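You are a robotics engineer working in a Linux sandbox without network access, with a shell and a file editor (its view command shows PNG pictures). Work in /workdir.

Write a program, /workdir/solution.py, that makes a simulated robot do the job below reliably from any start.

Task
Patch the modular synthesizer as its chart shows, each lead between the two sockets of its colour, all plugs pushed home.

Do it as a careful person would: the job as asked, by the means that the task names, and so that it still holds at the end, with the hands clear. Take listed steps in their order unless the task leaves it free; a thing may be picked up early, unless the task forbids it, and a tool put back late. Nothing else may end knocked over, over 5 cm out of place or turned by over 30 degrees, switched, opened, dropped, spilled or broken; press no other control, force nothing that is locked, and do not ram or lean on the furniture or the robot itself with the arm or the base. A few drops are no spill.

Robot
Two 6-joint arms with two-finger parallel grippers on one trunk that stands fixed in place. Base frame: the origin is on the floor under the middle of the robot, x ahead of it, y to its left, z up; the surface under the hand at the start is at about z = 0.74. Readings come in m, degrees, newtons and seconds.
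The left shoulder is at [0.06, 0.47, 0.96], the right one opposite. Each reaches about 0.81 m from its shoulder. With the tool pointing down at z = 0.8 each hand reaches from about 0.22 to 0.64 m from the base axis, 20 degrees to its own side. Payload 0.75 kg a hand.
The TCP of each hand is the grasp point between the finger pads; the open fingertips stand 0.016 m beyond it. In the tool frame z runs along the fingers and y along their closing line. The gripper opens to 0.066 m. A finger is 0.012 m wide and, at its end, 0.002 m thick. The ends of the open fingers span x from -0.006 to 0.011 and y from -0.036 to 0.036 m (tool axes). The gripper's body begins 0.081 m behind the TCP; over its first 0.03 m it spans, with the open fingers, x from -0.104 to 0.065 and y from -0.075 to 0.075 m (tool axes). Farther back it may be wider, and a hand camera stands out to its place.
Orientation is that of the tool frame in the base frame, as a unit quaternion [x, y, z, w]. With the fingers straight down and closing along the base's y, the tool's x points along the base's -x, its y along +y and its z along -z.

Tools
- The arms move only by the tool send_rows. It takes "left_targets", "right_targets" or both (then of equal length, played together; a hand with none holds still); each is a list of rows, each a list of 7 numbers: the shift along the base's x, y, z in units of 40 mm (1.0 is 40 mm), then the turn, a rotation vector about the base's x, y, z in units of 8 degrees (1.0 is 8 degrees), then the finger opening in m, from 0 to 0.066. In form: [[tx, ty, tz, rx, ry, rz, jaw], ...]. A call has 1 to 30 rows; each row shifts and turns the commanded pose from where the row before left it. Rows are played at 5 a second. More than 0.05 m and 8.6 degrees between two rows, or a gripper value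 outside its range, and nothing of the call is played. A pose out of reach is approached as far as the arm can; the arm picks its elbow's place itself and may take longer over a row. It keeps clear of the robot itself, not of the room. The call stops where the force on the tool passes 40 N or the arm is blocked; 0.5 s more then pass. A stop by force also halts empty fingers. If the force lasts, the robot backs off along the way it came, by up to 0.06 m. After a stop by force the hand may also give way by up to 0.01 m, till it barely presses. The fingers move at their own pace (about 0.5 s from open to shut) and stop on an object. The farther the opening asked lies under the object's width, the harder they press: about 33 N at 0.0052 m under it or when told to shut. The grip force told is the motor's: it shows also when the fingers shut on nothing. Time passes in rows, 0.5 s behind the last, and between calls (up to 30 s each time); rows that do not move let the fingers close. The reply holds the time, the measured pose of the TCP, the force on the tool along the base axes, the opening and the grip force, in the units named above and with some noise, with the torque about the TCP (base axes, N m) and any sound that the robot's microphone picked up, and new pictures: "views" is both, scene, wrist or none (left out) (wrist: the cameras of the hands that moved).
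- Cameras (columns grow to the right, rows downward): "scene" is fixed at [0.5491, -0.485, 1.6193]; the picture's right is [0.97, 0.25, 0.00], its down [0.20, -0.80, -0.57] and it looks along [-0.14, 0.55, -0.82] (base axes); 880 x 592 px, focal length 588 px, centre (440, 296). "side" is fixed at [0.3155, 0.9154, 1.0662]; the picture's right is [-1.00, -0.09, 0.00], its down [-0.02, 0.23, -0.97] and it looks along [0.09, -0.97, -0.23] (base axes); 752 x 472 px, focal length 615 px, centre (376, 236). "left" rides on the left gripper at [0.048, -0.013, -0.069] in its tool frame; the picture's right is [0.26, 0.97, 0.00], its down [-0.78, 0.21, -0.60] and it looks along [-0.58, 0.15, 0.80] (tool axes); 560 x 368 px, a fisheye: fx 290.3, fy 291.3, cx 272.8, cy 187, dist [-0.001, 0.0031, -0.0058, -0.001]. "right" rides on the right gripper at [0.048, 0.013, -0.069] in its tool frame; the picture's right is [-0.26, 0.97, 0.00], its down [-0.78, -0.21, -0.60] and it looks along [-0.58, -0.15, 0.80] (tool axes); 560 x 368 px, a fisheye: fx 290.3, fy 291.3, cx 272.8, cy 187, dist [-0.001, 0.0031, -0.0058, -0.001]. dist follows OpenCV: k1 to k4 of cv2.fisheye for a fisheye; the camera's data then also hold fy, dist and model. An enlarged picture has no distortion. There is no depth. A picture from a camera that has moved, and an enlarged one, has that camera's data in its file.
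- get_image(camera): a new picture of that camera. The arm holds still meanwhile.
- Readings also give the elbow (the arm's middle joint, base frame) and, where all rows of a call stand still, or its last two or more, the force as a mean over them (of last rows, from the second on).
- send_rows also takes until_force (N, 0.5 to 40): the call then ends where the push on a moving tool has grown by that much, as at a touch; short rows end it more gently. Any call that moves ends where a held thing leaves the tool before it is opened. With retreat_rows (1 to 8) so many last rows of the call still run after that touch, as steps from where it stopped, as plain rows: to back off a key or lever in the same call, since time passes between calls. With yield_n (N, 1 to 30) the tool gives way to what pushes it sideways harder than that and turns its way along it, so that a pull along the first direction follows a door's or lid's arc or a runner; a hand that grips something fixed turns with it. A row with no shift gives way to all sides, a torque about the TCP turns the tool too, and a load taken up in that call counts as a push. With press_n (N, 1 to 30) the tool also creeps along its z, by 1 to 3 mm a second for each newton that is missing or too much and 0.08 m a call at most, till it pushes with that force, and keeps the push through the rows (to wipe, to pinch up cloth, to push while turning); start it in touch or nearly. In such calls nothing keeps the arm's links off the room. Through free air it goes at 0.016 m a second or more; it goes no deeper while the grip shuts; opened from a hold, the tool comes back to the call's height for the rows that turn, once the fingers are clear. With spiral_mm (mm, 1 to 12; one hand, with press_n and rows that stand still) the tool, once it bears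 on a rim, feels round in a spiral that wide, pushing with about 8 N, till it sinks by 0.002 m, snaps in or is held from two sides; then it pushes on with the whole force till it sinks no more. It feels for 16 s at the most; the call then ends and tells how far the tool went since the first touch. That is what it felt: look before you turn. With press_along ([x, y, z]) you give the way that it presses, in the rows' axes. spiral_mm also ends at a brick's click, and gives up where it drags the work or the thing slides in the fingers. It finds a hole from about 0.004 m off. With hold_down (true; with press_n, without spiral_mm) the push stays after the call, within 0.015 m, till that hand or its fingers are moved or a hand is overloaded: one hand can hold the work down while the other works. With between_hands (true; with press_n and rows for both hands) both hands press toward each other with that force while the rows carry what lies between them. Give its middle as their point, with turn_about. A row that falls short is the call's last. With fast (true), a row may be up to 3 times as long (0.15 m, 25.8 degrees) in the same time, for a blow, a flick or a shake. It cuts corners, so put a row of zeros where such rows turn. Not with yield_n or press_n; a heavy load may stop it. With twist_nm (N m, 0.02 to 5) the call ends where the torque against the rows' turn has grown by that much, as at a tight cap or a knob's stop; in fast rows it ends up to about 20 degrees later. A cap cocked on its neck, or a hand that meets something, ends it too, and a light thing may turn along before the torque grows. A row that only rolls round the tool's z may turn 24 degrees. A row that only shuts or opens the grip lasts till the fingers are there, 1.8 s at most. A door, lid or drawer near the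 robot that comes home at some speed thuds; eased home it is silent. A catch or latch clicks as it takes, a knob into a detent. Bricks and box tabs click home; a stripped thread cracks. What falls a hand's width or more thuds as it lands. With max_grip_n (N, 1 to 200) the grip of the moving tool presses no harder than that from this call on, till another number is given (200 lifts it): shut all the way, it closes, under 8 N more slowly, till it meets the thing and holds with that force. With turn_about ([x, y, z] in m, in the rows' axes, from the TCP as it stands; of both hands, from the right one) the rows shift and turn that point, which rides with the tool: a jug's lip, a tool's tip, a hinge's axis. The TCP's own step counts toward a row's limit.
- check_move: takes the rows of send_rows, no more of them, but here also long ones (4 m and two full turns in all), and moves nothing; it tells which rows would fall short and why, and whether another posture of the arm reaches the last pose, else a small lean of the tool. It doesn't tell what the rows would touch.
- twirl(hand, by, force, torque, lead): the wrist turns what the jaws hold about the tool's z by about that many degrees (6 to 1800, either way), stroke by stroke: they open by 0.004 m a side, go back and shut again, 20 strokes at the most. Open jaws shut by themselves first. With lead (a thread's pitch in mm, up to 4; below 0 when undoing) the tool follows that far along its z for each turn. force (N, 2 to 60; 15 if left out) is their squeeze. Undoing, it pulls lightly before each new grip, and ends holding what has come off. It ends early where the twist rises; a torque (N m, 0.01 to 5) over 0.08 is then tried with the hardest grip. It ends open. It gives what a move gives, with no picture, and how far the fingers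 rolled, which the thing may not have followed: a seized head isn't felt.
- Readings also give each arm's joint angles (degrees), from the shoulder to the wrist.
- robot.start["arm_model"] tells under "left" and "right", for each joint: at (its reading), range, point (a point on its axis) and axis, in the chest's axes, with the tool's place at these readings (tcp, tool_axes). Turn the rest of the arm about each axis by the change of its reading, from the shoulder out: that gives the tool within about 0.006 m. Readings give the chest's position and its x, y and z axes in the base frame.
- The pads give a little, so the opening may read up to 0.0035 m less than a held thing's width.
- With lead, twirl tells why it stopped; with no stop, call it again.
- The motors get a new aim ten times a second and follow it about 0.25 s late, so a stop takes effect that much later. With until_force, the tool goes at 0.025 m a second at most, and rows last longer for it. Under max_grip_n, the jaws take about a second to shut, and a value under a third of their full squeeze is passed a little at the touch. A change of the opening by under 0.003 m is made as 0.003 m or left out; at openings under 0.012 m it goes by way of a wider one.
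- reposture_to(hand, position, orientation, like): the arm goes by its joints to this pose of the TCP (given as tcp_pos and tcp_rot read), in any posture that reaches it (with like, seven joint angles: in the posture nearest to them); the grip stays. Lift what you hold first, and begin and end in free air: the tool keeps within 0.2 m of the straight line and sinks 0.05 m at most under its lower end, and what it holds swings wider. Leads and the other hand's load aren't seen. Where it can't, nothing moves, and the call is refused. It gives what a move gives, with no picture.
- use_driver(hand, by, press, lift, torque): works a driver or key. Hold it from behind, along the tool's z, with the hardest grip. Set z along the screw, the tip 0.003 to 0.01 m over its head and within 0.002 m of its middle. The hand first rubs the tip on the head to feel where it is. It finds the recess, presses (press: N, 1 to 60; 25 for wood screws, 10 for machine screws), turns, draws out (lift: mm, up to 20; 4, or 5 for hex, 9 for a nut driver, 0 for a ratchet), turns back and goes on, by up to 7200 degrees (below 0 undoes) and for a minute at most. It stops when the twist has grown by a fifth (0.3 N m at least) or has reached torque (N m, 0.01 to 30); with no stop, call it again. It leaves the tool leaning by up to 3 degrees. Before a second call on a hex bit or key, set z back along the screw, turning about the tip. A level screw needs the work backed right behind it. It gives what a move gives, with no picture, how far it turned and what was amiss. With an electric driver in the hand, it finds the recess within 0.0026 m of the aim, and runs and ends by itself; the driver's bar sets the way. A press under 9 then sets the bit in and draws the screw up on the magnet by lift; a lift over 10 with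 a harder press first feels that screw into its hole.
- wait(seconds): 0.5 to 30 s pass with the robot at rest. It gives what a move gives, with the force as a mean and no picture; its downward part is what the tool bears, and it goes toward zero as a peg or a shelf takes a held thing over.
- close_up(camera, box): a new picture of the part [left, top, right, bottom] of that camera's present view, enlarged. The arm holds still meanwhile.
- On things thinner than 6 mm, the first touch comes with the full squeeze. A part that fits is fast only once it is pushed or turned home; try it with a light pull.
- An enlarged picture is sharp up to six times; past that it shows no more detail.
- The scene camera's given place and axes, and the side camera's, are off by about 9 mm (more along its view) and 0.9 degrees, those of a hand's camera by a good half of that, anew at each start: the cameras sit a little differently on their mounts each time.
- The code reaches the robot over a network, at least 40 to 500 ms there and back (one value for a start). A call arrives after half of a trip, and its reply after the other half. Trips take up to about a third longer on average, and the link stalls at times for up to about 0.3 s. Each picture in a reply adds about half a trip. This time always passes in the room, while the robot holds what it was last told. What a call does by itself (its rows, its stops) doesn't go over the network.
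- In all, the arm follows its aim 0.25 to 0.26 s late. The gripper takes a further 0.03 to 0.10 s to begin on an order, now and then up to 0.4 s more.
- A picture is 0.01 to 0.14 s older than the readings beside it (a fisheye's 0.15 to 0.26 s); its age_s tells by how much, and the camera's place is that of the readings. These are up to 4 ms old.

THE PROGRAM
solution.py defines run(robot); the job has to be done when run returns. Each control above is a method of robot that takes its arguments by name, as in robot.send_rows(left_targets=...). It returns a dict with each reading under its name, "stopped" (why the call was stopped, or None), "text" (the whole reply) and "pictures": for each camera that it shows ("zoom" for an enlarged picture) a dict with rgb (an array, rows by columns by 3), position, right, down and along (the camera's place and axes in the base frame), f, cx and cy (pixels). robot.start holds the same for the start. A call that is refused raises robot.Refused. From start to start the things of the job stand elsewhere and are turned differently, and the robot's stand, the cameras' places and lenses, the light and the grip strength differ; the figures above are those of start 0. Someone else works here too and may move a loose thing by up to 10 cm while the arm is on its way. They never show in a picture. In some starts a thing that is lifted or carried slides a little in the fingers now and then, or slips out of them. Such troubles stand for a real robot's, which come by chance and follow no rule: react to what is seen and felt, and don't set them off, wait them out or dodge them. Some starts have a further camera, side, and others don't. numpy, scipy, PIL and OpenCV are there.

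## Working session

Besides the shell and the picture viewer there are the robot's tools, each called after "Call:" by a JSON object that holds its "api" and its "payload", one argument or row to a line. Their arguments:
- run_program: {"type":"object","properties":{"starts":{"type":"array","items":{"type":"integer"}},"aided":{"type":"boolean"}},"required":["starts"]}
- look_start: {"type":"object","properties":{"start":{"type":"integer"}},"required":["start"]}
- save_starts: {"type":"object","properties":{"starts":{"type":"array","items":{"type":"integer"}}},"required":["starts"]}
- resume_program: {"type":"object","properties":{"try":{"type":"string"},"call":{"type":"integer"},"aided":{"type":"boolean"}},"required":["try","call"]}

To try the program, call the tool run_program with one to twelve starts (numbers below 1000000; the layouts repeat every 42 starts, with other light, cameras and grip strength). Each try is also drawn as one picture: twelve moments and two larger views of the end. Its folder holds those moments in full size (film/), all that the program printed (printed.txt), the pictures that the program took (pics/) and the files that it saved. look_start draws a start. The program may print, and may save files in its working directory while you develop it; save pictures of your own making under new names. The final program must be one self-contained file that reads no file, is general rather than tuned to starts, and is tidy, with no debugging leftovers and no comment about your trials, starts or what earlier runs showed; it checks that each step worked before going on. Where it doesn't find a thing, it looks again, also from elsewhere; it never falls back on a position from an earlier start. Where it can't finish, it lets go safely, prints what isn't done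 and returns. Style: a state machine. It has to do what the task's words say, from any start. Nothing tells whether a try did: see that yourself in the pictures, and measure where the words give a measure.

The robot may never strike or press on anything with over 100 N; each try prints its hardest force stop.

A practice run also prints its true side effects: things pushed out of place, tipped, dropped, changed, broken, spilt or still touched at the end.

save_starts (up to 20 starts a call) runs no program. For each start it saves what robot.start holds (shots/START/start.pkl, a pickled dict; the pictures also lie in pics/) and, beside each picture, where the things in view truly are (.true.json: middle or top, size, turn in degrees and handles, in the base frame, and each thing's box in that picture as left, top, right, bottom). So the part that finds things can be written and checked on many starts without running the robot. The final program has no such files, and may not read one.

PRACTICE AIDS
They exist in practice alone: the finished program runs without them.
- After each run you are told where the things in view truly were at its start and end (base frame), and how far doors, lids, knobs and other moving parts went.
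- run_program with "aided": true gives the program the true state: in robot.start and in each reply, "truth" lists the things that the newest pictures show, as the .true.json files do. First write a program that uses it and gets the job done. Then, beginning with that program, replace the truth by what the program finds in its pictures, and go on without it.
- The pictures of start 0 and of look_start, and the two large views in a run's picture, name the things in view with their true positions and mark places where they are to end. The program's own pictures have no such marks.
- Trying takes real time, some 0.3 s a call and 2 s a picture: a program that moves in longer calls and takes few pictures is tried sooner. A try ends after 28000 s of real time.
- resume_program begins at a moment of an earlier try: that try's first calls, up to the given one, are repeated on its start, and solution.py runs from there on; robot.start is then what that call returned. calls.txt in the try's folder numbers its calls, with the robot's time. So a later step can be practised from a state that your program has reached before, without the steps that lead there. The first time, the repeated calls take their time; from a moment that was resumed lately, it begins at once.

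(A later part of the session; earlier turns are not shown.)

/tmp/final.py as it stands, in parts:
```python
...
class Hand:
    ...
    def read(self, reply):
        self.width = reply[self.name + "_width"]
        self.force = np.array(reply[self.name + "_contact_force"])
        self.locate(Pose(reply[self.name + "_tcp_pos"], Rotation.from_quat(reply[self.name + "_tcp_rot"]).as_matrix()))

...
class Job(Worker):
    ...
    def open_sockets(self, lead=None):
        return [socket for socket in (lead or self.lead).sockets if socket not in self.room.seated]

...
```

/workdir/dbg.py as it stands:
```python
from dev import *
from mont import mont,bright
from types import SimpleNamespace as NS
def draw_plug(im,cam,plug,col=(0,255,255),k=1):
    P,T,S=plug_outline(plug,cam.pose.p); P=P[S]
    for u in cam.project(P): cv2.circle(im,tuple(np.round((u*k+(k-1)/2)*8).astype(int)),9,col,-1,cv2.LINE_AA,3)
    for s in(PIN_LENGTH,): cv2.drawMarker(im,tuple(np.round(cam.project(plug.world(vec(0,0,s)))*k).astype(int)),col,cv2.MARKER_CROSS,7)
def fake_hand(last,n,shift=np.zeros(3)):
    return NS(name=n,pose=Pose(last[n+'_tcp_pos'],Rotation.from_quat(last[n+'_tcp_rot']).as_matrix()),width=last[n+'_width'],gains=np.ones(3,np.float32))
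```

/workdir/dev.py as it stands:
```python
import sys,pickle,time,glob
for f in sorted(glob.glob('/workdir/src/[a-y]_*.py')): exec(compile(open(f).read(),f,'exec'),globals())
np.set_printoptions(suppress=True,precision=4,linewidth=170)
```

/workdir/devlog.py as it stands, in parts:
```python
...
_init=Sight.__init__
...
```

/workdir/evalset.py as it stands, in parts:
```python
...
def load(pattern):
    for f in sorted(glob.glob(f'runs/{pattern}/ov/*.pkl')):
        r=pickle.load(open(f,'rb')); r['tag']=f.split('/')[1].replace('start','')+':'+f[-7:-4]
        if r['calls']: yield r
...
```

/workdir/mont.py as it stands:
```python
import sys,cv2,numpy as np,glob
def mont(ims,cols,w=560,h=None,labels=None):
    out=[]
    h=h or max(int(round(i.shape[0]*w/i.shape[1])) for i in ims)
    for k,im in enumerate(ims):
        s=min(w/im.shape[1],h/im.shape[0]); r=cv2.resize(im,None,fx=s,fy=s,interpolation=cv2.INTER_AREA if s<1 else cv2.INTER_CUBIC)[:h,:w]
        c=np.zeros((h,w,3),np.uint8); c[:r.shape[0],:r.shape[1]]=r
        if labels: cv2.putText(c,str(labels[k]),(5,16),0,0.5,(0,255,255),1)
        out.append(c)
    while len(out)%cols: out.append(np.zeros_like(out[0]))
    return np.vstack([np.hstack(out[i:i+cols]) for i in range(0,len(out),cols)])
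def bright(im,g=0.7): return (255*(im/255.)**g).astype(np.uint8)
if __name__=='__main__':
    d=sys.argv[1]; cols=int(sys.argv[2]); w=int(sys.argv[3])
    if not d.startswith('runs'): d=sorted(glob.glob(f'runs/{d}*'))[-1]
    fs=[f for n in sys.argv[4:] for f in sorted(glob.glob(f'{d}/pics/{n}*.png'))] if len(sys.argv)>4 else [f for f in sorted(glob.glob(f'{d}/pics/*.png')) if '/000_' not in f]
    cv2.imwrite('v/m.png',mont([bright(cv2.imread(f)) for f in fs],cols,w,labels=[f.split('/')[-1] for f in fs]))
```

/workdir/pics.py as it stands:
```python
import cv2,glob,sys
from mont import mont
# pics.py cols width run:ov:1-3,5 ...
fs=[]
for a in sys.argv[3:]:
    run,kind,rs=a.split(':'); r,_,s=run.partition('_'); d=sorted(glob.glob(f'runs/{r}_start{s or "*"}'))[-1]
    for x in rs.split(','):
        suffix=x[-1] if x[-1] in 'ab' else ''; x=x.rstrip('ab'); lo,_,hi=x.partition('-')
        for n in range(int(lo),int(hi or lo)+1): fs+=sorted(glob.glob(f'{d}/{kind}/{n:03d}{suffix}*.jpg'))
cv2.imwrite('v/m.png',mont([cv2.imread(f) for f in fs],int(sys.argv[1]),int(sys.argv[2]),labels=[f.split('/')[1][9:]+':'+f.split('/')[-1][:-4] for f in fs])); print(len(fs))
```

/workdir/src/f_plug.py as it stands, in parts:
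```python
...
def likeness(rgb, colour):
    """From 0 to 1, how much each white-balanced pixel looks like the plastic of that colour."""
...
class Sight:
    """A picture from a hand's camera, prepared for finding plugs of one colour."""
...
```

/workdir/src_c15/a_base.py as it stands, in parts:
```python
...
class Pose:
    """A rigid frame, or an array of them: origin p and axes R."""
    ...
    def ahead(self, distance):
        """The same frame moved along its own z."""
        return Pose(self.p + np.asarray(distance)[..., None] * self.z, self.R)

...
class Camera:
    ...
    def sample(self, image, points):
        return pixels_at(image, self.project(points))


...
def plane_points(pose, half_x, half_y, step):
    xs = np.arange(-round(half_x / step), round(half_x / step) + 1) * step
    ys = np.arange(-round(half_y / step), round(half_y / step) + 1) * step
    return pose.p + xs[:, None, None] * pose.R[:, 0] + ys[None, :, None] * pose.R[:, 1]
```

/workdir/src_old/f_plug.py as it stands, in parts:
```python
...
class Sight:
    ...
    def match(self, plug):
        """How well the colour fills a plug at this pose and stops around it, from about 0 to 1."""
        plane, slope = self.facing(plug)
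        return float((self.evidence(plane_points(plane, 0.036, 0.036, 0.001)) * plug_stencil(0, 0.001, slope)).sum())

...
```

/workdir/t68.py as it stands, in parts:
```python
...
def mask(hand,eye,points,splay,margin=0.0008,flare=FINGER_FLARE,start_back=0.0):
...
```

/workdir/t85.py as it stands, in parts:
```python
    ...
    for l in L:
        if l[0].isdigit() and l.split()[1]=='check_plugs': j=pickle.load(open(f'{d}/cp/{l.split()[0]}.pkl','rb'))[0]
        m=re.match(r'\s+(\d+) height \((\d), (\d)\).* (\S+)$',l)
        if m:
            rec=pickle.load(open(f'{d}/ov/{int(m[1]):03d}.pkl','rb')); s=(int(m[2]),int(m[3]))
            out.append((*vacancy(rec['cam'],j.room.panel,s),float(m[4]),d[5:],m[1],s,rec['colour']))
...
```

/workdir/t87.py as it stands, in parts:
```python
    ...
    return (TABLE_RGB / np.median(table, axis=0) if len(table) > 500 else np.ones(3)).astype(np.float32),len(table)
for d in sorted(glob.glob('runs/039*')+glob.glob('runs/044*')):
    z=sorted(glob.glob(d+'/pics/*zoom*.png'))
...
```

View /workdir/v/m1.png

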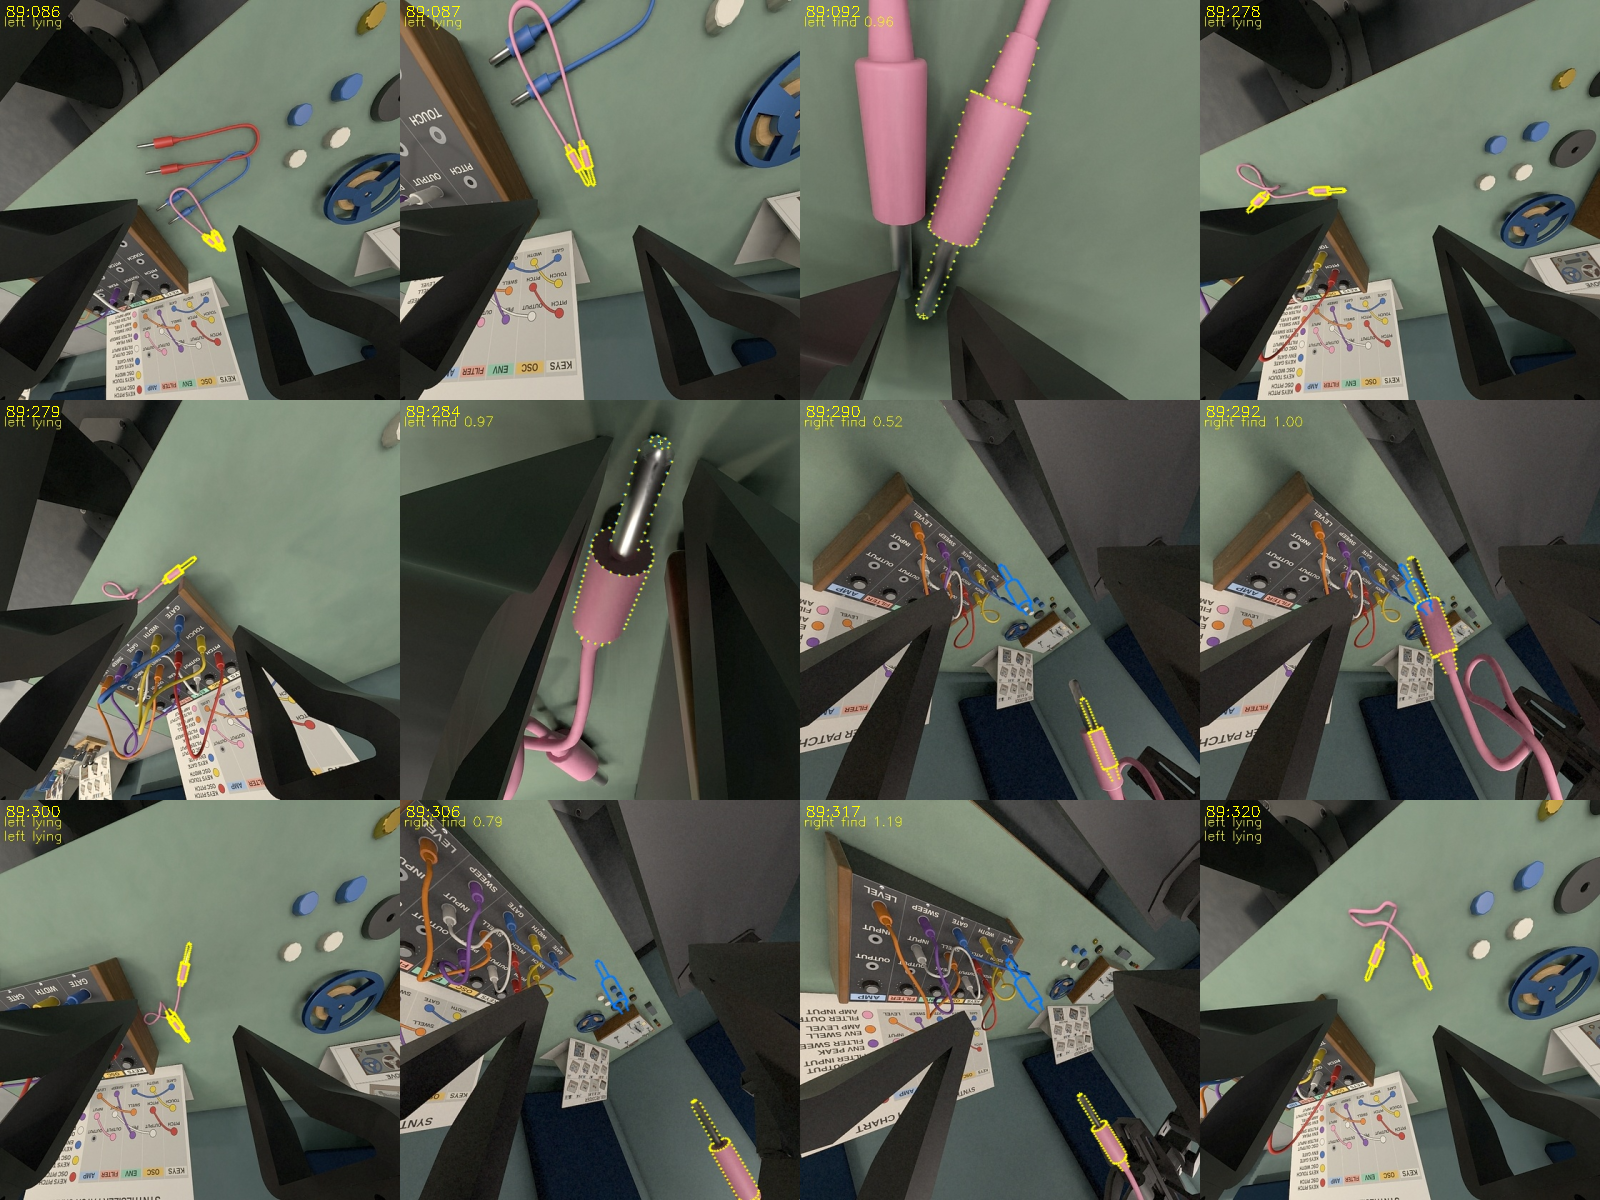

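View /workdir/v/m.png

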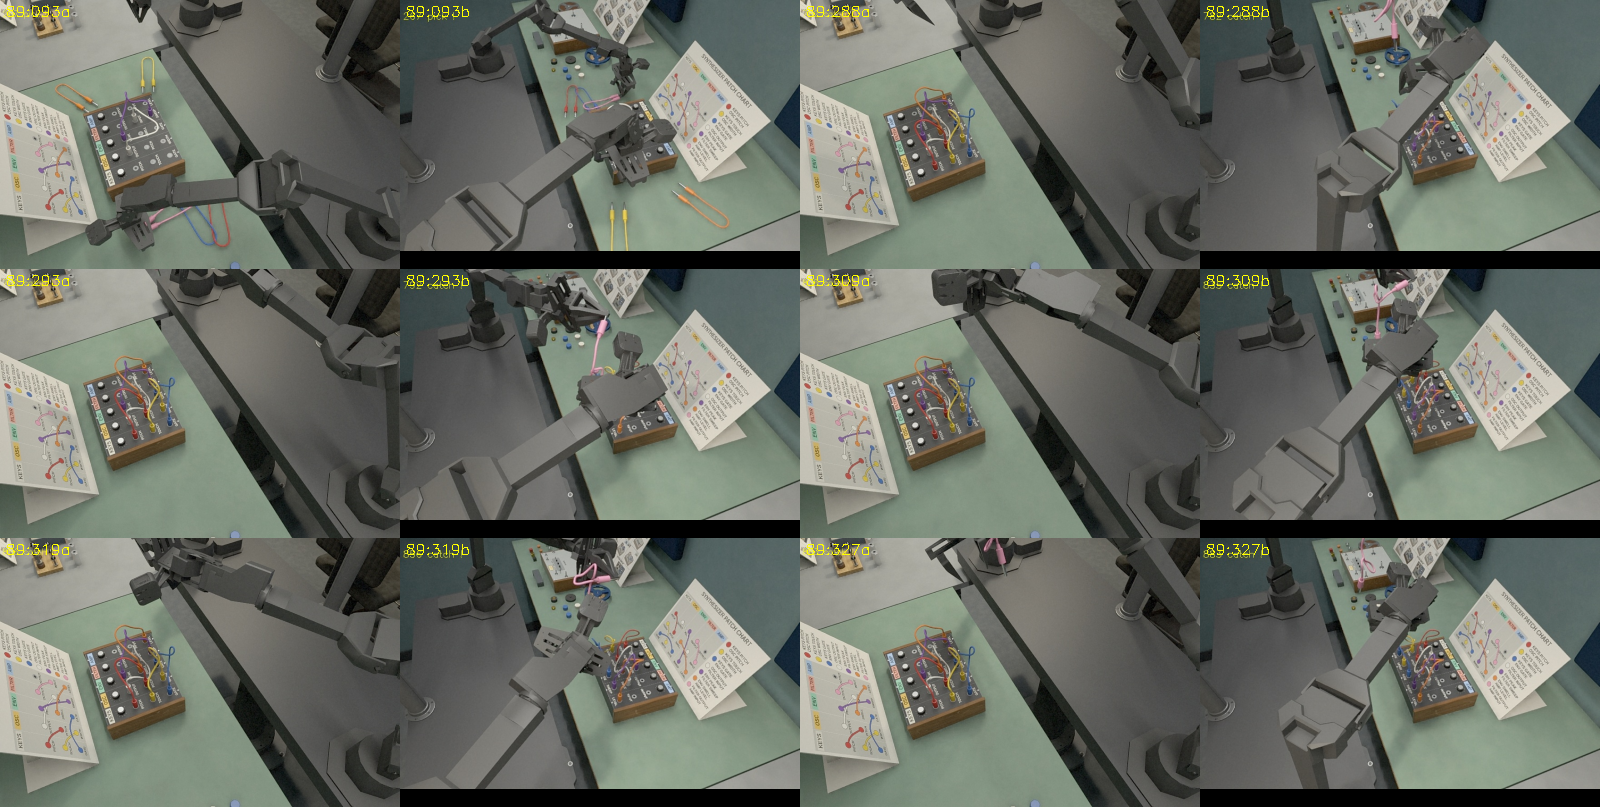

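```bash
cd /workdir; grep -nE "^[0-9]+ (pick|push_home)|!!" runs/046_start89/notes.txt | head -50; grep -n "lying \[" runs/046_start89/notes.txt; ls runs/046_start89/pk | tr '\n' ' '
```

```text
17:39 pick white t=98 real=128
60:101 push_home white t=263 real=503
89:141 push_home white t=339 real=705
91:151 pick purple t=358 real=744
128:201 push_home purple t=474 real=980
151:237 push_home purple t=550 real=1187
154:248 pick pink t=574 real=1236
164:!! 267 pick: the left hand does not get at the pin
168:276 pick orange t=634 real=1330
210:334 push_home orange t=778 real=1663
237:375 push_home orange t=857 real=1855
241:387 pick red t=885 real=1903
283:444 push_home red t=1030 real=2206
307:482 push_home red t=1116 real=2420
310:493 pick yellow t=1139 real=2477
342:538 push_home yellow t=1262 real=2728
366:575 push_home yellow t=1342 real=2914
369:586 pick blue t=1364 real=2954
413:645 push_home blue t=1508 real=3352
425:!! 668 hand_over: stopped in row 1 (right hand): the force on the tool passed its limit at 40 N
448:!! 697 find_hole: another cord lies under the plug
464:716 push_home blue t=1658 real=3858
493:754 pick pink t=0 real=3955
508:!! 782 catch: the hanging plug cannot be seen
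514:!! 792 catch: the plug does not hang where it can be caught
519:!! 798 catch: the hanging plug cannot be seen
524:!! 804 catch: the hanging plug cannot be seen
527:813 pick pink t=1905 real=4224
539:!! 835 catch: the plug does not hang where it can be caught
544:!! 841 catch: the hanging plug cannot be seen
549:!! 847 catch: the hanging plug cannot be seen
555:!! 856 catch: the plug does not hang where it can be caught
558:865 pick pink t=2081 real=4477
569:!! 883 catch: the hanging plug cannot be seen
19:    10 lying [451 -308 746 102 55.7] [495 -303 746 95.2 55.2]
20:    11 lying [450 -306 746 99.0 68.4] [493 -301 747 93.7 64.3]
92:    51 lying [528 134 746 -105 64.1] [493 140 745 -97.9 60.1]
156:    86 lying [543 178 744 16.2 69.2] [544 193 744 1.4 67.8]
157:    87 lying [542 194 745 1.9 77.7] [541 178 746 13.2 70.0]
169:    94 lying [550 -318 746 114 77.7] [588 -301 746 114 71.0]
242:   134 lying [339 162 747 -108 80.3] [302 176 747 -109 76.1]
311:   171 lying [362 -307 745 66.2 75.5] [324 -292 746 65.8 71.5]
370:   202 lying [442 147 745 -40.5 57.8] [411 126 745 -76.4 45.3]
495:   278 lying [359 86.0 745 74.1 65.6] [337 -70.7 745 -73.9 57.9]
496:   279 lying [358 87.4 745 79.1 64.6]
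528:   300 lying [407 197 747 151 82.9] [541 147 745 17.0 76.8]
559:   320 lying [431 278 744 5.4 88.9] [370 202 745 -54.8 79.9]
035a.jpg 035b.jpg 050a.jpg 050b.jpg 072a.jpg 072b.jpg 084a.jpg 084b.jpg 093a.jpg 093b.jpg 118a.jpg 118b.jpg 133a.jpg 133b.jpg 158a.jpg 158b.jpg 170a.jpg 170b.jpg 189a.jpg 189b.jpg 201a.jpg 201b.jpg 227a.jpg 227b.jpg 233a.jpg 233b.jpg 245a.jpg 245b.jpg 252a.jpg 252b.jpg 288a.jpg 288b.jpg 293a.jpg 293b.jpg 296a.jpg 296b.jpg 299a.jpg 299b.jpg 309a.jpg 309b.jpg 312a.jpg 312b.jpg 315a.jpg 315b.jpg 319a.jpg 319b.jpg 327a.jpg 327b.jpg 
```

```bash
cd /workdir; python3 pics.py 3 530 046_89:ov:51,87,134,202,206; cp v/m.png v/m1.png; python3 pics.py 4 400 046_89:pk:72,201,227,252
```

```text
5
8
```

View /workdir/v/m1.png

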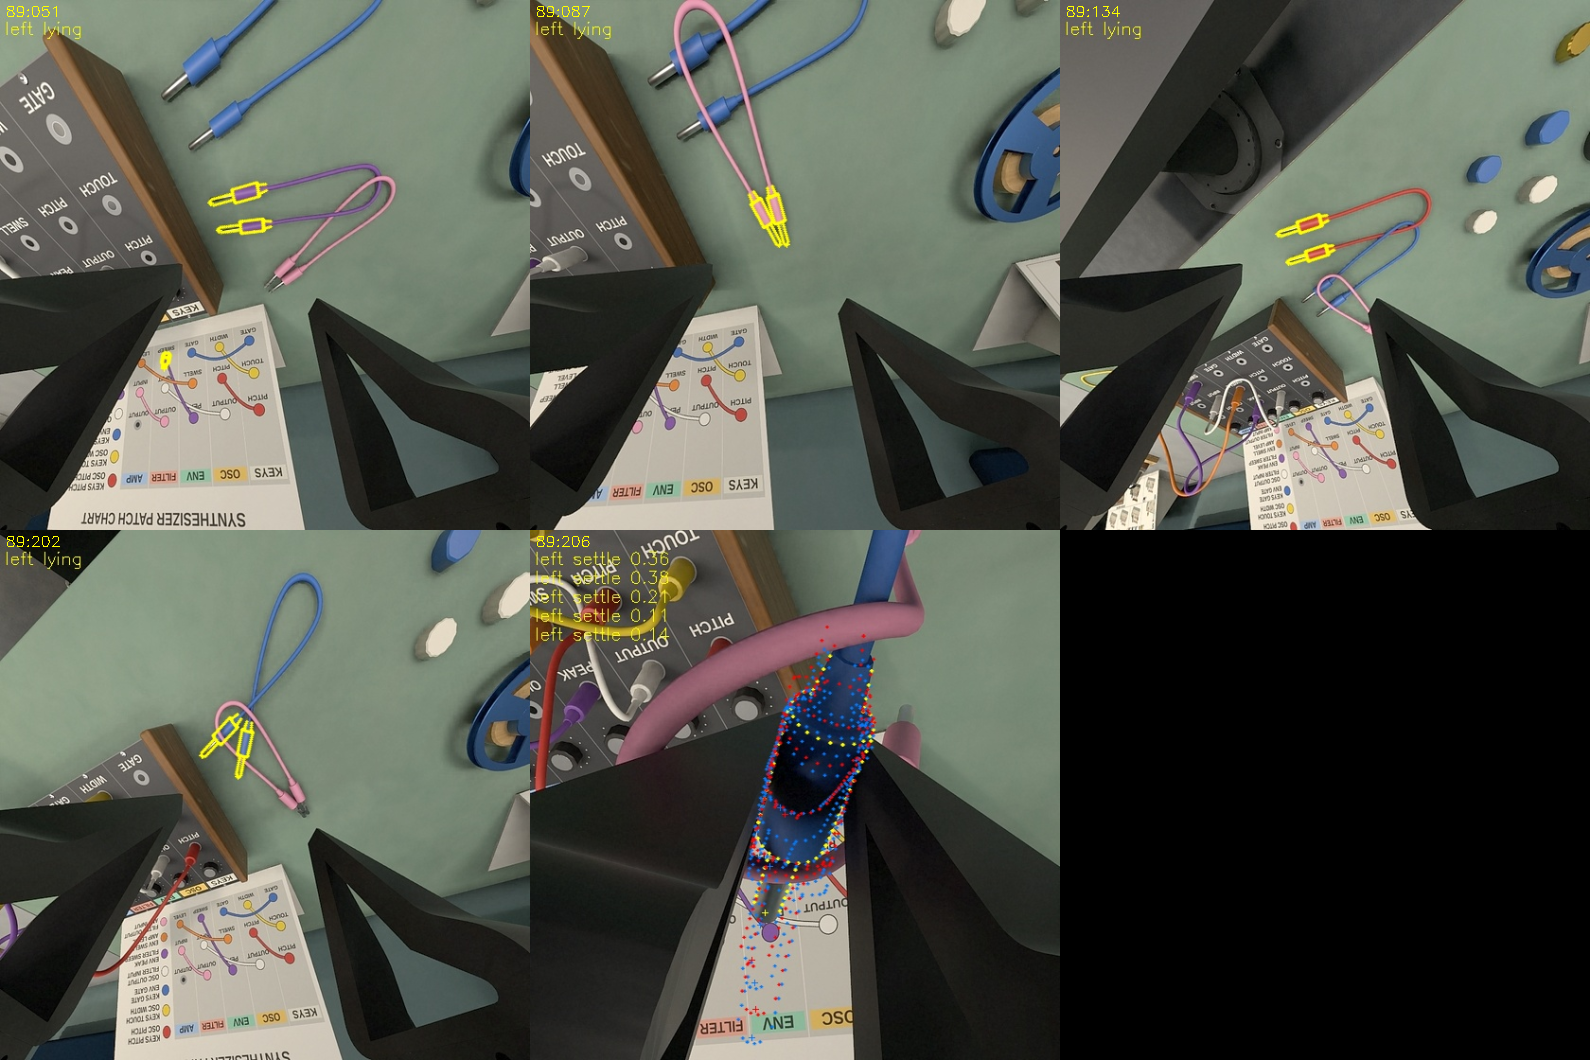

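View /workdir/v/m.png

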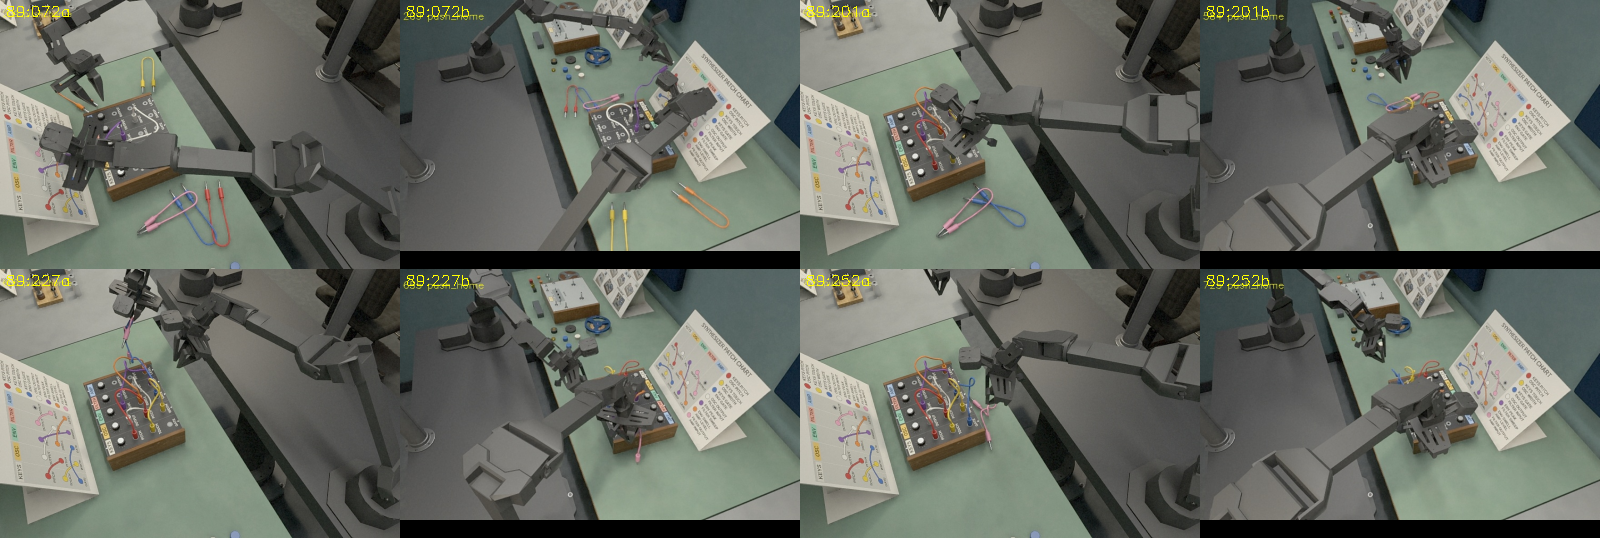

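```bash
cd /workdir; sed -n 60,178p src/a_base.py | grep -n "def plane_points" -A8; cat > t88.py <<'EOF'
import pickle,sys,glob,re
from devlog import *
import devlog
class Refused(Exception): pass
def crossings(self, colour, place):
    rgb = self.camera.sample(self.rgb, plane_points(Pose(place, np.eye(3)), 0.15, 0.15, 0.001))
    own, other = (ndimage.binary_opening(likeness(rgb, c) > 0.4, np.ones((2, 2))) for c in (self.colour, colour))
    labels, count = ndimage.label(ndimage.binary_dilation(own, iterations=3) & ndimage.binary_dilation(other, iterations=3))
    out=[]
    for i, j in np.round(ndimage.center_of_mass(labels > 0, labels, range(1, count + 1))).astype(int).reshape(-1,2):
        window = np.s_[max(i - 11, 0):i + 12, max(j - 11, 0):j + 12]
        pieces = [(np.bincount(ndimage.label(mask[window], np.ones((3, 3)))[0].ravel())[1:] > 10).sum() for mask in (own, other)]
        out.append((i,j,*pieces))
    return rgb,out
tiles=[]; tot=0
for d in sorted(glob.glob('runs/039*')+glob.glob('runs/044*')+glob.glob('runs/046*')):
    L=open(d+'/notes.txt').read().splitlines()
    for k,l in enumerate(L):
        if l[0].isdigit() and l.split()[1]=='pick': j=pickle.load(open(f'{d}/cp/{l.split()[0]}.pkl','rb'))[0]
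        m=re.match(r'\s+(\d+) pick ',l)
        if m:
            rec=pickle.load(open(f'{d}/ov/{int(m[1]):03d}.pkl','rb')); tot+=1
            s=Sight.__new__(Sight); devlog._init(s,rec['cam'],rec['hand'],rec['colour'])
            found=[p for c in rec['calls'] for p,_ in c[3]]; p=found[0]; place=p.ahead(-0.06).p; place[2]=TABLE_Z+0.005
            for lead in j.leads:
                if lead.colour!=rec['colour'] and j.open_sockets(lead):
                    rgb,out=crossings(s,lead.colour,place)
                    hit=[o for o in out if o[2]>0 and o[3]>0]
                    if hit:
                        under=any(o[2]>o[3] for o in hit)
                        print(d[5:],m[1],rec['colour'],lead.colour,[(int(o[2]),int(o[3])) for o in hit],'UNDER' if under else '')
                        im=np.clip(rgb[:,:,::-1],0,255).astype(np.uint8).copy()
                        for o in hit: cv2.circle(im,(int(o[1]),int(o[0])),14,(0,0,255) if o[2]>o[3] else (0,255,0),1)
                        cv2.putText(im,f'{d[-3:]} {rec["colour"]}/{lead.colour} {"UNDER" if under else ""}',(3,14),0,0.5,(0,255,255),1); tiles.append(im[:300,:300])
print(tot,len(tiles))
tiles=tiles[:30]
while len(tiles)%6: tiles.append(np.zeros_like(tiles[0]))
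cv2.imwrite('v/m.png',np.vstack([np.hstack(tiles[i:i+6]) for i in range(0,len(tiles),6)]))
EOF
python3 t88.py
```

```text
116:def plane_points(pose, half_x, half_y, step):
117-    xs = np.arange(-round(half_x / step), round(half_x / step) + 1) * step
118-    ys = np.arange(-round(half_y / step), round(half_y / step) + 1) * step
119-    return pose.p + xs[:, None, None] * pose.R[:, 0] + ys[None, :, None] * pose.R[:, 1]
039_start51 11 white yellow [(1, 1), (1, 1)] 
039_start51 119 orange yellow [(1, 1)] 
039_start52 11 white yellow [(1, 1), (1, 1), (1, 1), (1, 2)] 
039_start52 11 white orange [(1, 1), (1, 1), (1, 1), (2, 1), (1, 1), (1, 1), (1, 1), (1, 1), (1, 1), (1, 1)] UNDER
039_start53 12 white yellow [(1, 1), (1, 1)] 
039_start53 12 white orange [(1, 1), (1, 1), (1, 1)] 
039_start53 112 orange yellow [(1, 1), (1, 2), (1, 1)] 
039_start53 168 red blue [(1, 1), (2, 1), (1, 1), (2, 1)] UNDER
039_start54 45 purple white [(1, 1), (1, 1)] 
039_start54 87 white yellow [(1, 1)] 
039_start54 87 white orange [(1, 1), (1, 1), (1, 1), (1, 1), (1, 1)] 
039_start54 90 white yellow [(1, 1), (1, 1)] 
039_start54 90 white orange [(1, 1), (2, 1), (1, 1)] UNDER
039_start54 93 white yellow [(1, 1), (1, 1)] 
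039_start54 93 white orange [(1, 1), (1, 1), (1, 1)] 
039_start54 96 white yellow [(1, 1), (1, 1)] 
039_start54 96 white orange [(1, 1), (1, 1)] 
039_start54 104 white yellow [(1, 1), (1, 1)] 
039_start54 104 white blue [(1, 1)] 
039_start54 104 white orange [(1, 1), (1, 1), (1, 1), (1, 1), (1, 1), (1, 1), (2, 1)] UNDER
039_start54 111 white yellow [(1, 1)] 
039_start54 111 white blue [(1, 1)] 
039_start54 111 white orange [(1, 1), (1, 1), (1, 1), (1, 1), (1, 1), (1, 1), (1, 1)] 
039_start54 116 white yellow [(1, 1), (1, 1)] 
039_start54 116 white blue [(1, 1)] 
039_start54 116 white orange [(1, 1), (1, 1), (1, 1), (1, 1), (1, 1), (1, 1), (1, 1)] 
039_start54 121 orange white [(1, 1), (1, 1), (1, 1)] 
039_start54 162 white yellow [(1, 1), (1, 1)] 
039_start54 184 white yellow [(1, 1), (1, 1)] 
039_start55 10 white yellow [(1, 1), (1, 1)] 
039_start55 10 white orange [(1, 1), (1, 1)] 
039_start55 43 orange yellow [(1, 1), (1, 1)] 
039_start55 76 red pink [(1, 1), (1, 1), (1, 1), (1, 1)] 
039_start55 149 blue purple [(1, 1), (1, 1), (1, 1)] 
039_start56 11 white yellow [(1, 1), (1, 1)] 
039_start56 11 white orange [(1, 1), (1, 1), (1, 1)] 
039_start56 116 orange yellow [(2, 1), (1, 2)] UNDER
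039_start57 11 purple white [(1, 1), (1, 1), (1, 1), (1, 1), (1, 1)] 
039_start57 51 white yellow [(1, 1), (1, 1)] 
039_start57 93 white yellow [(1, 1), (1, 1)] 
039_start57 137 orange yellow [(2, 2)] 
039_start58 48 purple white [(1, 1), (1, 1), (1, 1), (1, 1), (1, 1), (1, 1)] 
039_start58 96 white yellow [(1, 1), (1, 1), (1, 1), (1, 1)] 
039_start58 96 white orange [(1, 1), (1, 1), (1, 1), (1, 1)] 
039_start58 139 orange yellow [(1, 1), (1, 1), (1, 2)] 
039_start59 11 pink white [(1, 1), (1, 1), (1, 2), (2, 2), (1, 1), (1, 2), (1, 2), (1, 2), (1, 2), (2, 2), (1, 3), (1, 2), (1, 3)] 
039_start59 11 pink purple [(2, 1), (1, 1), (2, 1), (2, 1)] UNDER
039_start59 49 purple white [(1, 1), (1, 1), (1, 1), (1, 1)] 
039_start59 94 white yellow [(1, 1), (1, 1)] 
039_start59 94 white orange [(1, 1), (1, 1), (1, 1), (1, 1), (1, 1), (1, 1), (1, 1), (1, 1)] 
039_start59 143 orange yellow [(1, 1), (1, 1), (1, 1), (1, 2), (1, 1)] 
039_start60 14 purple white [(1, 2), (1, 2)] 
039_start60 45 white yellow [(1, 1), (1, 1)] 
039_start60 45 white orange [(1, 1), (1, 1), (1, 1)] 
039_start60 120 orange yellow [(1, 1)] 
039_start61 10 white yellow [(1, 1), (1, 1), (1, 1)] 
039_start61 10 white orange [(1, 1), (1, 1), (1, 1), (1, 1), (1, 1), (1, 1)] 
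039_start61 114 orange yellow [(1, 1), (1, 2)] 
039_start62 13 white yellow [(1, 1)] 
039_start62 13 white orange [(1, 1), (3, 1), (2, 1), (1, 1), (1, 1)] UNDER
039_start62 106 orange yellow [(1, 1), (2, 1), (1, 1), (2, 1), (2, 1), (1, 1), (1, 1), (1, 2), (1, 1), (1, 3), (1, 2), (1, 1), (1, 2)] UNDER
039_start62 143 red blue [(1, 1)] 
044_start64 16 purple blue [(1, 1)] 
044_start64 16 purple white [(1, 1), (1, 2), (1, 1), (1, 2), (1, 1), (1, 1), (1, 2), (1, 2), (1, 1), (1, 1)] 
044_start64 16 purple pink [(1, 1)] 
044_start64 49 white yellow [(1, 1), (1, 1)] 
044_start64 49 white orange [(1, 1), (1, 1), (1, 1)] 
044_start65 11 white yellow [(1, 1)] 
044_start65 11 white orange [(1, 1), (1, 1), (1, 1), (1, 1), (1, 1)] 
044_start65 51 purple pink [(1, 1), (1, 1)] 
044_start65 115 orange yellow [(3, 1), (1, 1), (1, 1), (1, 1), (1, 1)] UNDER
044_start66 14 purple white [(1, 1), (1, 1), (1, 1), (1, 1), (1, 2)] 
044_start66 53 white yellow [(1, 1), (1, 1), (1, 1)] 
044_start66 53 white orange [(1, 1), (1, 1), (1, 1), (1, 1)] 
044_start67 12 white yellow [(1, 1), (1, 1), (1, 1)] 
044_start67 12 white orange [(1, 1), (2, 1), (2, 1), (1, 1), (1, 1), (1, 1), (2, 1), (1, 1), (3, 1), (2, 1), (2, 1), (1, 1)] UNDER
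044_start67 115 orange yellow [(2, 1)] UNDER
044_start68 11 purple white [(1, 1), (1, 1), (1, 1)] 
044_start68 48 white yellow [(1, 1)] 
044_start68 48 white orange [(1, 1), (1, 1)] 
044_start68 120 orange yellow [(1, 1)] 
044_start69 11 white yellow [(1, 1), (1, 1)] 
044_start69 11 white orange [(1, 1), (1, 1), (1, 1)] 
044_start69 45 orange yellow [(1, 1), (1, 1), (1, 1)] 
044_start69 86 red pink [(1, 1), (1, 1)] 
044_start70 10 white yellow [(1, 1), (1, 1)] 
044_start70 10 white orange [(1, 1), (1, 1)] 
044_start70 53 orange yellow [(1, 1), (1, 1), (1, 2)] 
044_start70 99 red pink [(1, 1), (1, 1)] 
044_start71 11 purple blue [(1, 1), (1, 1), (1, 2), (1, 2), (1, 1), (1, 1)] 
044_start71 11 purple white [(1, 1), (1, 1)] 
044_start71 54 white yellow [(1, 1), (1, 1), (1, 1)] 
044_start71 54 white orange [(1, 1), (1, 1), (1, 1), (1, 1), (1, 1)] 
044_start84 12 white yellow [(1, 1)] 
044_start84 12 white orange [(1, 1), (2, 1), (1, 1)] UNDER
044_start84 46 purple blue [(1, 1)] 
044_start84 114 orange yellow [(1, 2)] 
044_start85 11 purple white [(1, 1), (1, 1)] 
044_start85 67 white yellow [(1, 1), (1, 1)] 
044_start85 67 white orange [(1, 1), (1, 1), (1, 1), (1, 1), (1, 1), (1, 1), (1, 1), (1, 1), (1, 1), (1, 1), (1, 1), (1, 1), (1, 1)] 
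044_start85 138 orange yellow [(1, 1), (1, 1)] 
044_start85 174 red blue [(2, 1), (1, 1), (1, 1), (1, 1)] UNDER
044_start86 12 purple white [(1, 1), (1, 2), (1, 1), (1, 1)] 
044_start87 11 white yellow [(1, 1), (1, 1)] 
044_start87 114 orange yellow [(1, 1), (1, 1), (1, 1)] 
046_start106 11 purple blue [(1, 1)] 
046_start106 11 purple white [(1, 1), (1, 2), (1, 1), (1, 2)] 
046_start106 11 purple pink [(1, 1)] 
046_start106 49 white yellow [(1, 1), (1, 1)] 
046_start106 49 white orange [(1, 1), (1, 1), (1, 1), (1, 1), (1, 1), (1, 1)] 
046_start106 168 red blue [(1, 1)] 
046_start108 14 purple white [(1, 1), (1, 1)] 
046_start108 51 white yellow [(1, 1), (1, 1), (1, 1)] 
046_start108 51 white orange [(1, 1), (1, 1), (1, 1), (1, 1), (2, 1), (1, 1), (1, 1), (1, 1), (2, 1), (1, 1), (1, 1)] UNDER
046_start111 11 white yellow [(1, 1), (1, 1)] 
046_start111 11 white orange [(1, 1), (2, 1)] UNDER
046_start111 48 orange yellow [(1, 3)] 
046_start111 87 red pink [(1, 1), (1, 1), (1, 1)] 
046_start88 54 purple white [(1, 1), (1, 1)] 
046_start88 100 white yellow [(1, 1), (1, 1)] 
046_start88 100 white orange [(1, 1), (1, 1)] 
046_start88 138 orange yellow [(1, 1), (1, 1)] 
046_start89 11 white yellow [(1, 1), (1, 1)] 
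046_start89 11 white orange [(1, 1), (1, 1), (1, 1)] 
046_start89 51 purple pink [(2, 1), (1, 2), (1, 2)] UNDER
046_start89 87 pink blue [(1, 2), (1, 2), (1, 2), (1, 2)] 
046_start89 134 red blue [(1, 1), (1, 1), (1, 2)] 
046_start89 134 red pink [(1, 1), (1, 1), (1, 1)] 
046_start89 202 blue pink [(3, 1), (3, 1), (2, 1), (2, 1), (1, 1)] UNDER
046_start90 12 white yellow [(1, 1)] 
046_start90 12 white orange [(1, 1), (2, 1), (2, 1), (1, 1), (2, 1), (1, 1), (1, 1), (1, 1), (1, 1), (1, 1), (2, 1), (1, 1)] UNDER
046_start90 152 red blue [(2, 1), (2, 1), (2, 1), (2, 1), (1, 2), (1, 2), (1, 1), (1, 1), (1, 1), (1, 1), (1, 1)] UNDER
046_start91 46 purple white [(1, 1), (1, 1)] 
046_start91 90 white yellow [(1, 1), (1, 1), (1, 1), (1, 1)] 
046_start91 90 white orange [(1, 1), (1, 1), (2, 1), (2, 1), (1, 1)] UNDER
046_start92 13 purple white [(1, 1), (1, 1), (1, 1), (1, 1), (1, 1), (1, 2), (1, 1), (1, 1), (1, 1)] 
046_start92 13 purple pink [(1, 1)] 
046_start92 52 white yellow [(1, 1), (1, 1), (1, 1)] 
046_start92 52 white orange [(1, 1), (1, 1), (1, 1), (1, 1), (1, 1), (1, 1)] 
046_start92 125 orange yellow [(2, 1), (1, 2)] UNDER
046_start93 10 white yellow [(1, 1), (1, 1)] 
046_start94 13 white yellow [(1, 1), (1, 1)] 
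046_start94 13 white orange [(1, 1), (1, 1)] 
046_start94 117 orange yellow [(2, 1), (1, 1)] UNDER
046_start95 14 white yellow [(1, 1), (1, 1)] 
046_start95 14 white orange [(1, 1), (1, 1), (1, 1)] 
046_start95 116 orange yellow [(1, 2)] 
046_start95 148 red blue [(1, 1), (1, 1), (2, 1)] UNDER
046_start96 54 purple white [(1, 1), (1, 1), (1, 1)] 
046_start96 103 white yellow [(1, 1)] 
046_start96 103 white orange [(1, 1), (1, 1), (1, 1), (1, 1), (1, 1)] 
257 151
```

View /workdir/v/m.png

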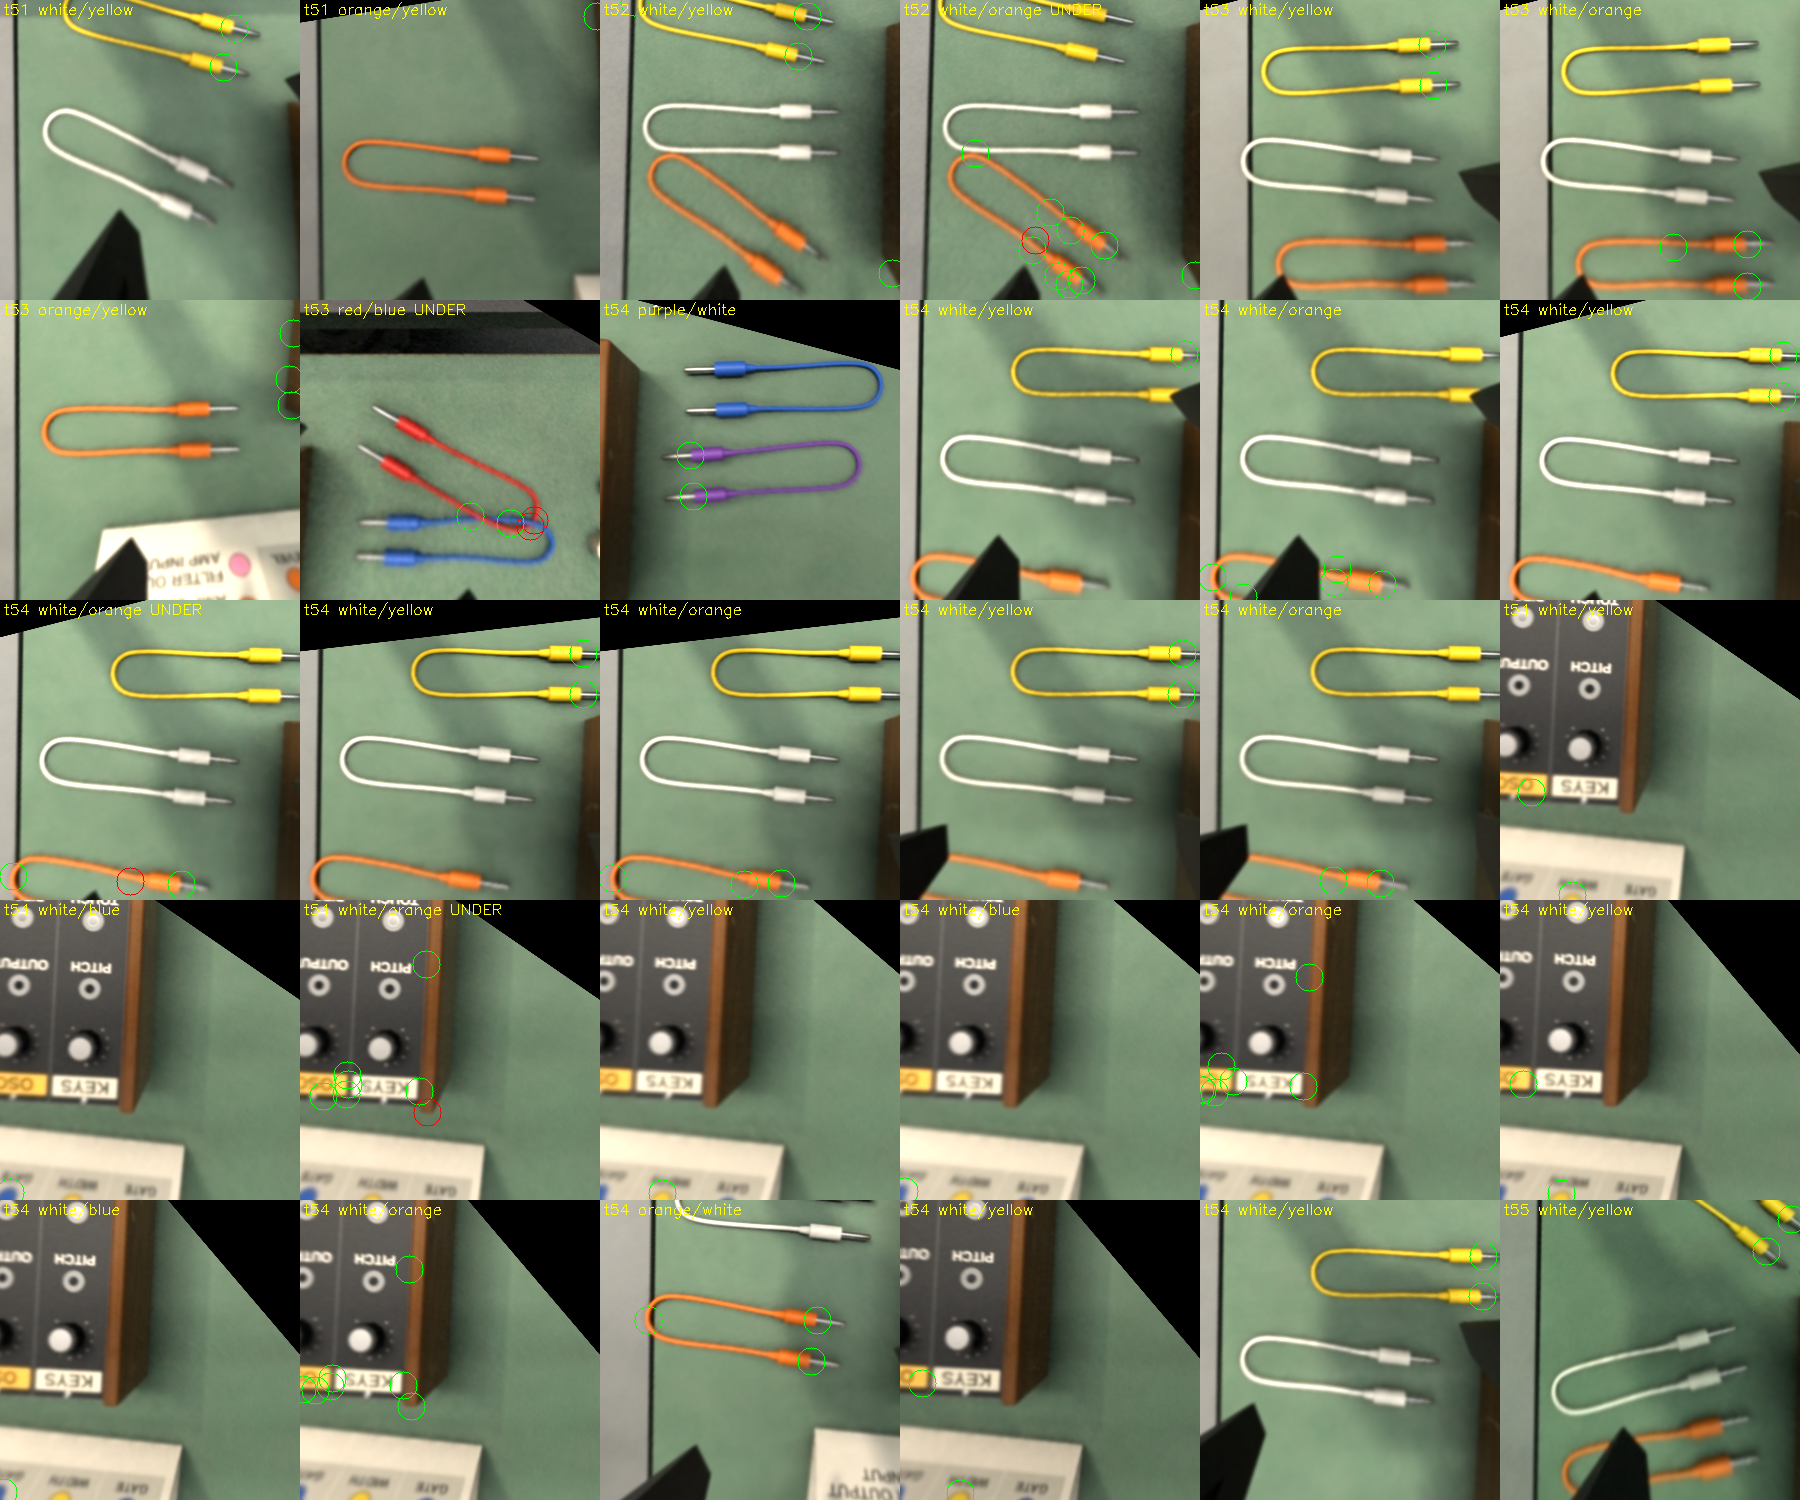

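```bash
cd /workdir; cat > t89.py <<'EOF'
import pickle,sys,glob,re
from devlog import *
import devlog
class Refused(Exception): pass
tiles=[]; tot=0; out=[]
for d in sorted(glob.glob('runs/03[2-9]*')+glob.glob('runs/044*')+glob.glob('runs/046*')):
    try: L=open(d+'/notes.txt').read().splitlines()
    except Exception: continue
    for k,l in enumerate(L):
        try:
            if l[0].isdigit() and l.split()[1]=='pick': j=pickle.load(open(f'{d}/cp/{l.split()[0]}.pkl','rb'))[0]
            m=re.match(r'\s+(\d+) pick ',l)
            if not m: continue
            rec=pickle.load(open(f'{d}/ov/{int(m[1]):03d}.pkl','rb')); tot+=1
        except Exception: continue
        s=Sight.__new__(Sight); devlog._init(s,rec['cam'],rec['hand'],rec['colour'])
        found=[p for c in rec['calls'] for p,_ in c[3] if p.p[2]<0.76][:2]
        for p in found:
            rgb=s.camera.sample(s.rgb,p.ahead(np.arange(-0.06,0.03,0.001)).p)
            for lead in j.leads:
                if lead.colour not in(rec['colour'],'white') and j.open_sockets(lead):
                    v=likeness(rgb,lead.colour).sum()
                    if v>1:
                        im=np.clip(s.camera.sample(s.rgb,plane_points(Pose(p.ahead(-0.02).p,np.eye(3)),0.075,0.075,0.0005))[:300,:300,::-1],0,255).astype(np.uint8).copy()
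                        cv2.putText(im,f'{d[-3:]} {rec["colour"]}/{lead.colour} {v:.1f}',(3,14),0,0.5,(0,255,255),1); out.append((v,d[5:],m[1],rec['colour'],lead.colour,im))
out.sort(key=lambda e:-e[0]); print(tot,len(out))
for e in out[:18]: print('%.1f'%e[0],*e[1:5])
tiles=[e[-1] for e in out[:18]]
while len(tiles)%6: tiles.append(np.zeros_like(tiles[0]))
cv2.imwrite('v/m.png',np.vstack([np.hstack(tiles[i:i+6]) for i in range(0,len(tiles),6)]))
EOF
python3 t89.py
```

```text
538 234
61.2 033_start21 99 pink yellow
18.1 033_start50 197 red orange
13.0 046_start89 202 blue pink
12.5 032_start19 133 orange red
12.4 046_start111 87 red pink
10.7 032_start19 133 orange red
10.7 032_start13 89 red pink
10.3 033_start28 148 orange red
9.5 033_start50 187 red orange
9.1 044_start69 86 red pink
9.0 044_start71 128 orange red
8.8 033_start28 148 orange red
8.4 032_start18 124 red pink
8.2 033_start50 193 orange red
8.2 032_start18 124 red pink
8.2 039_start51 119 orange red
8.1 039_start61 114 orange red
8.0 046_start89 202 blue pink
```

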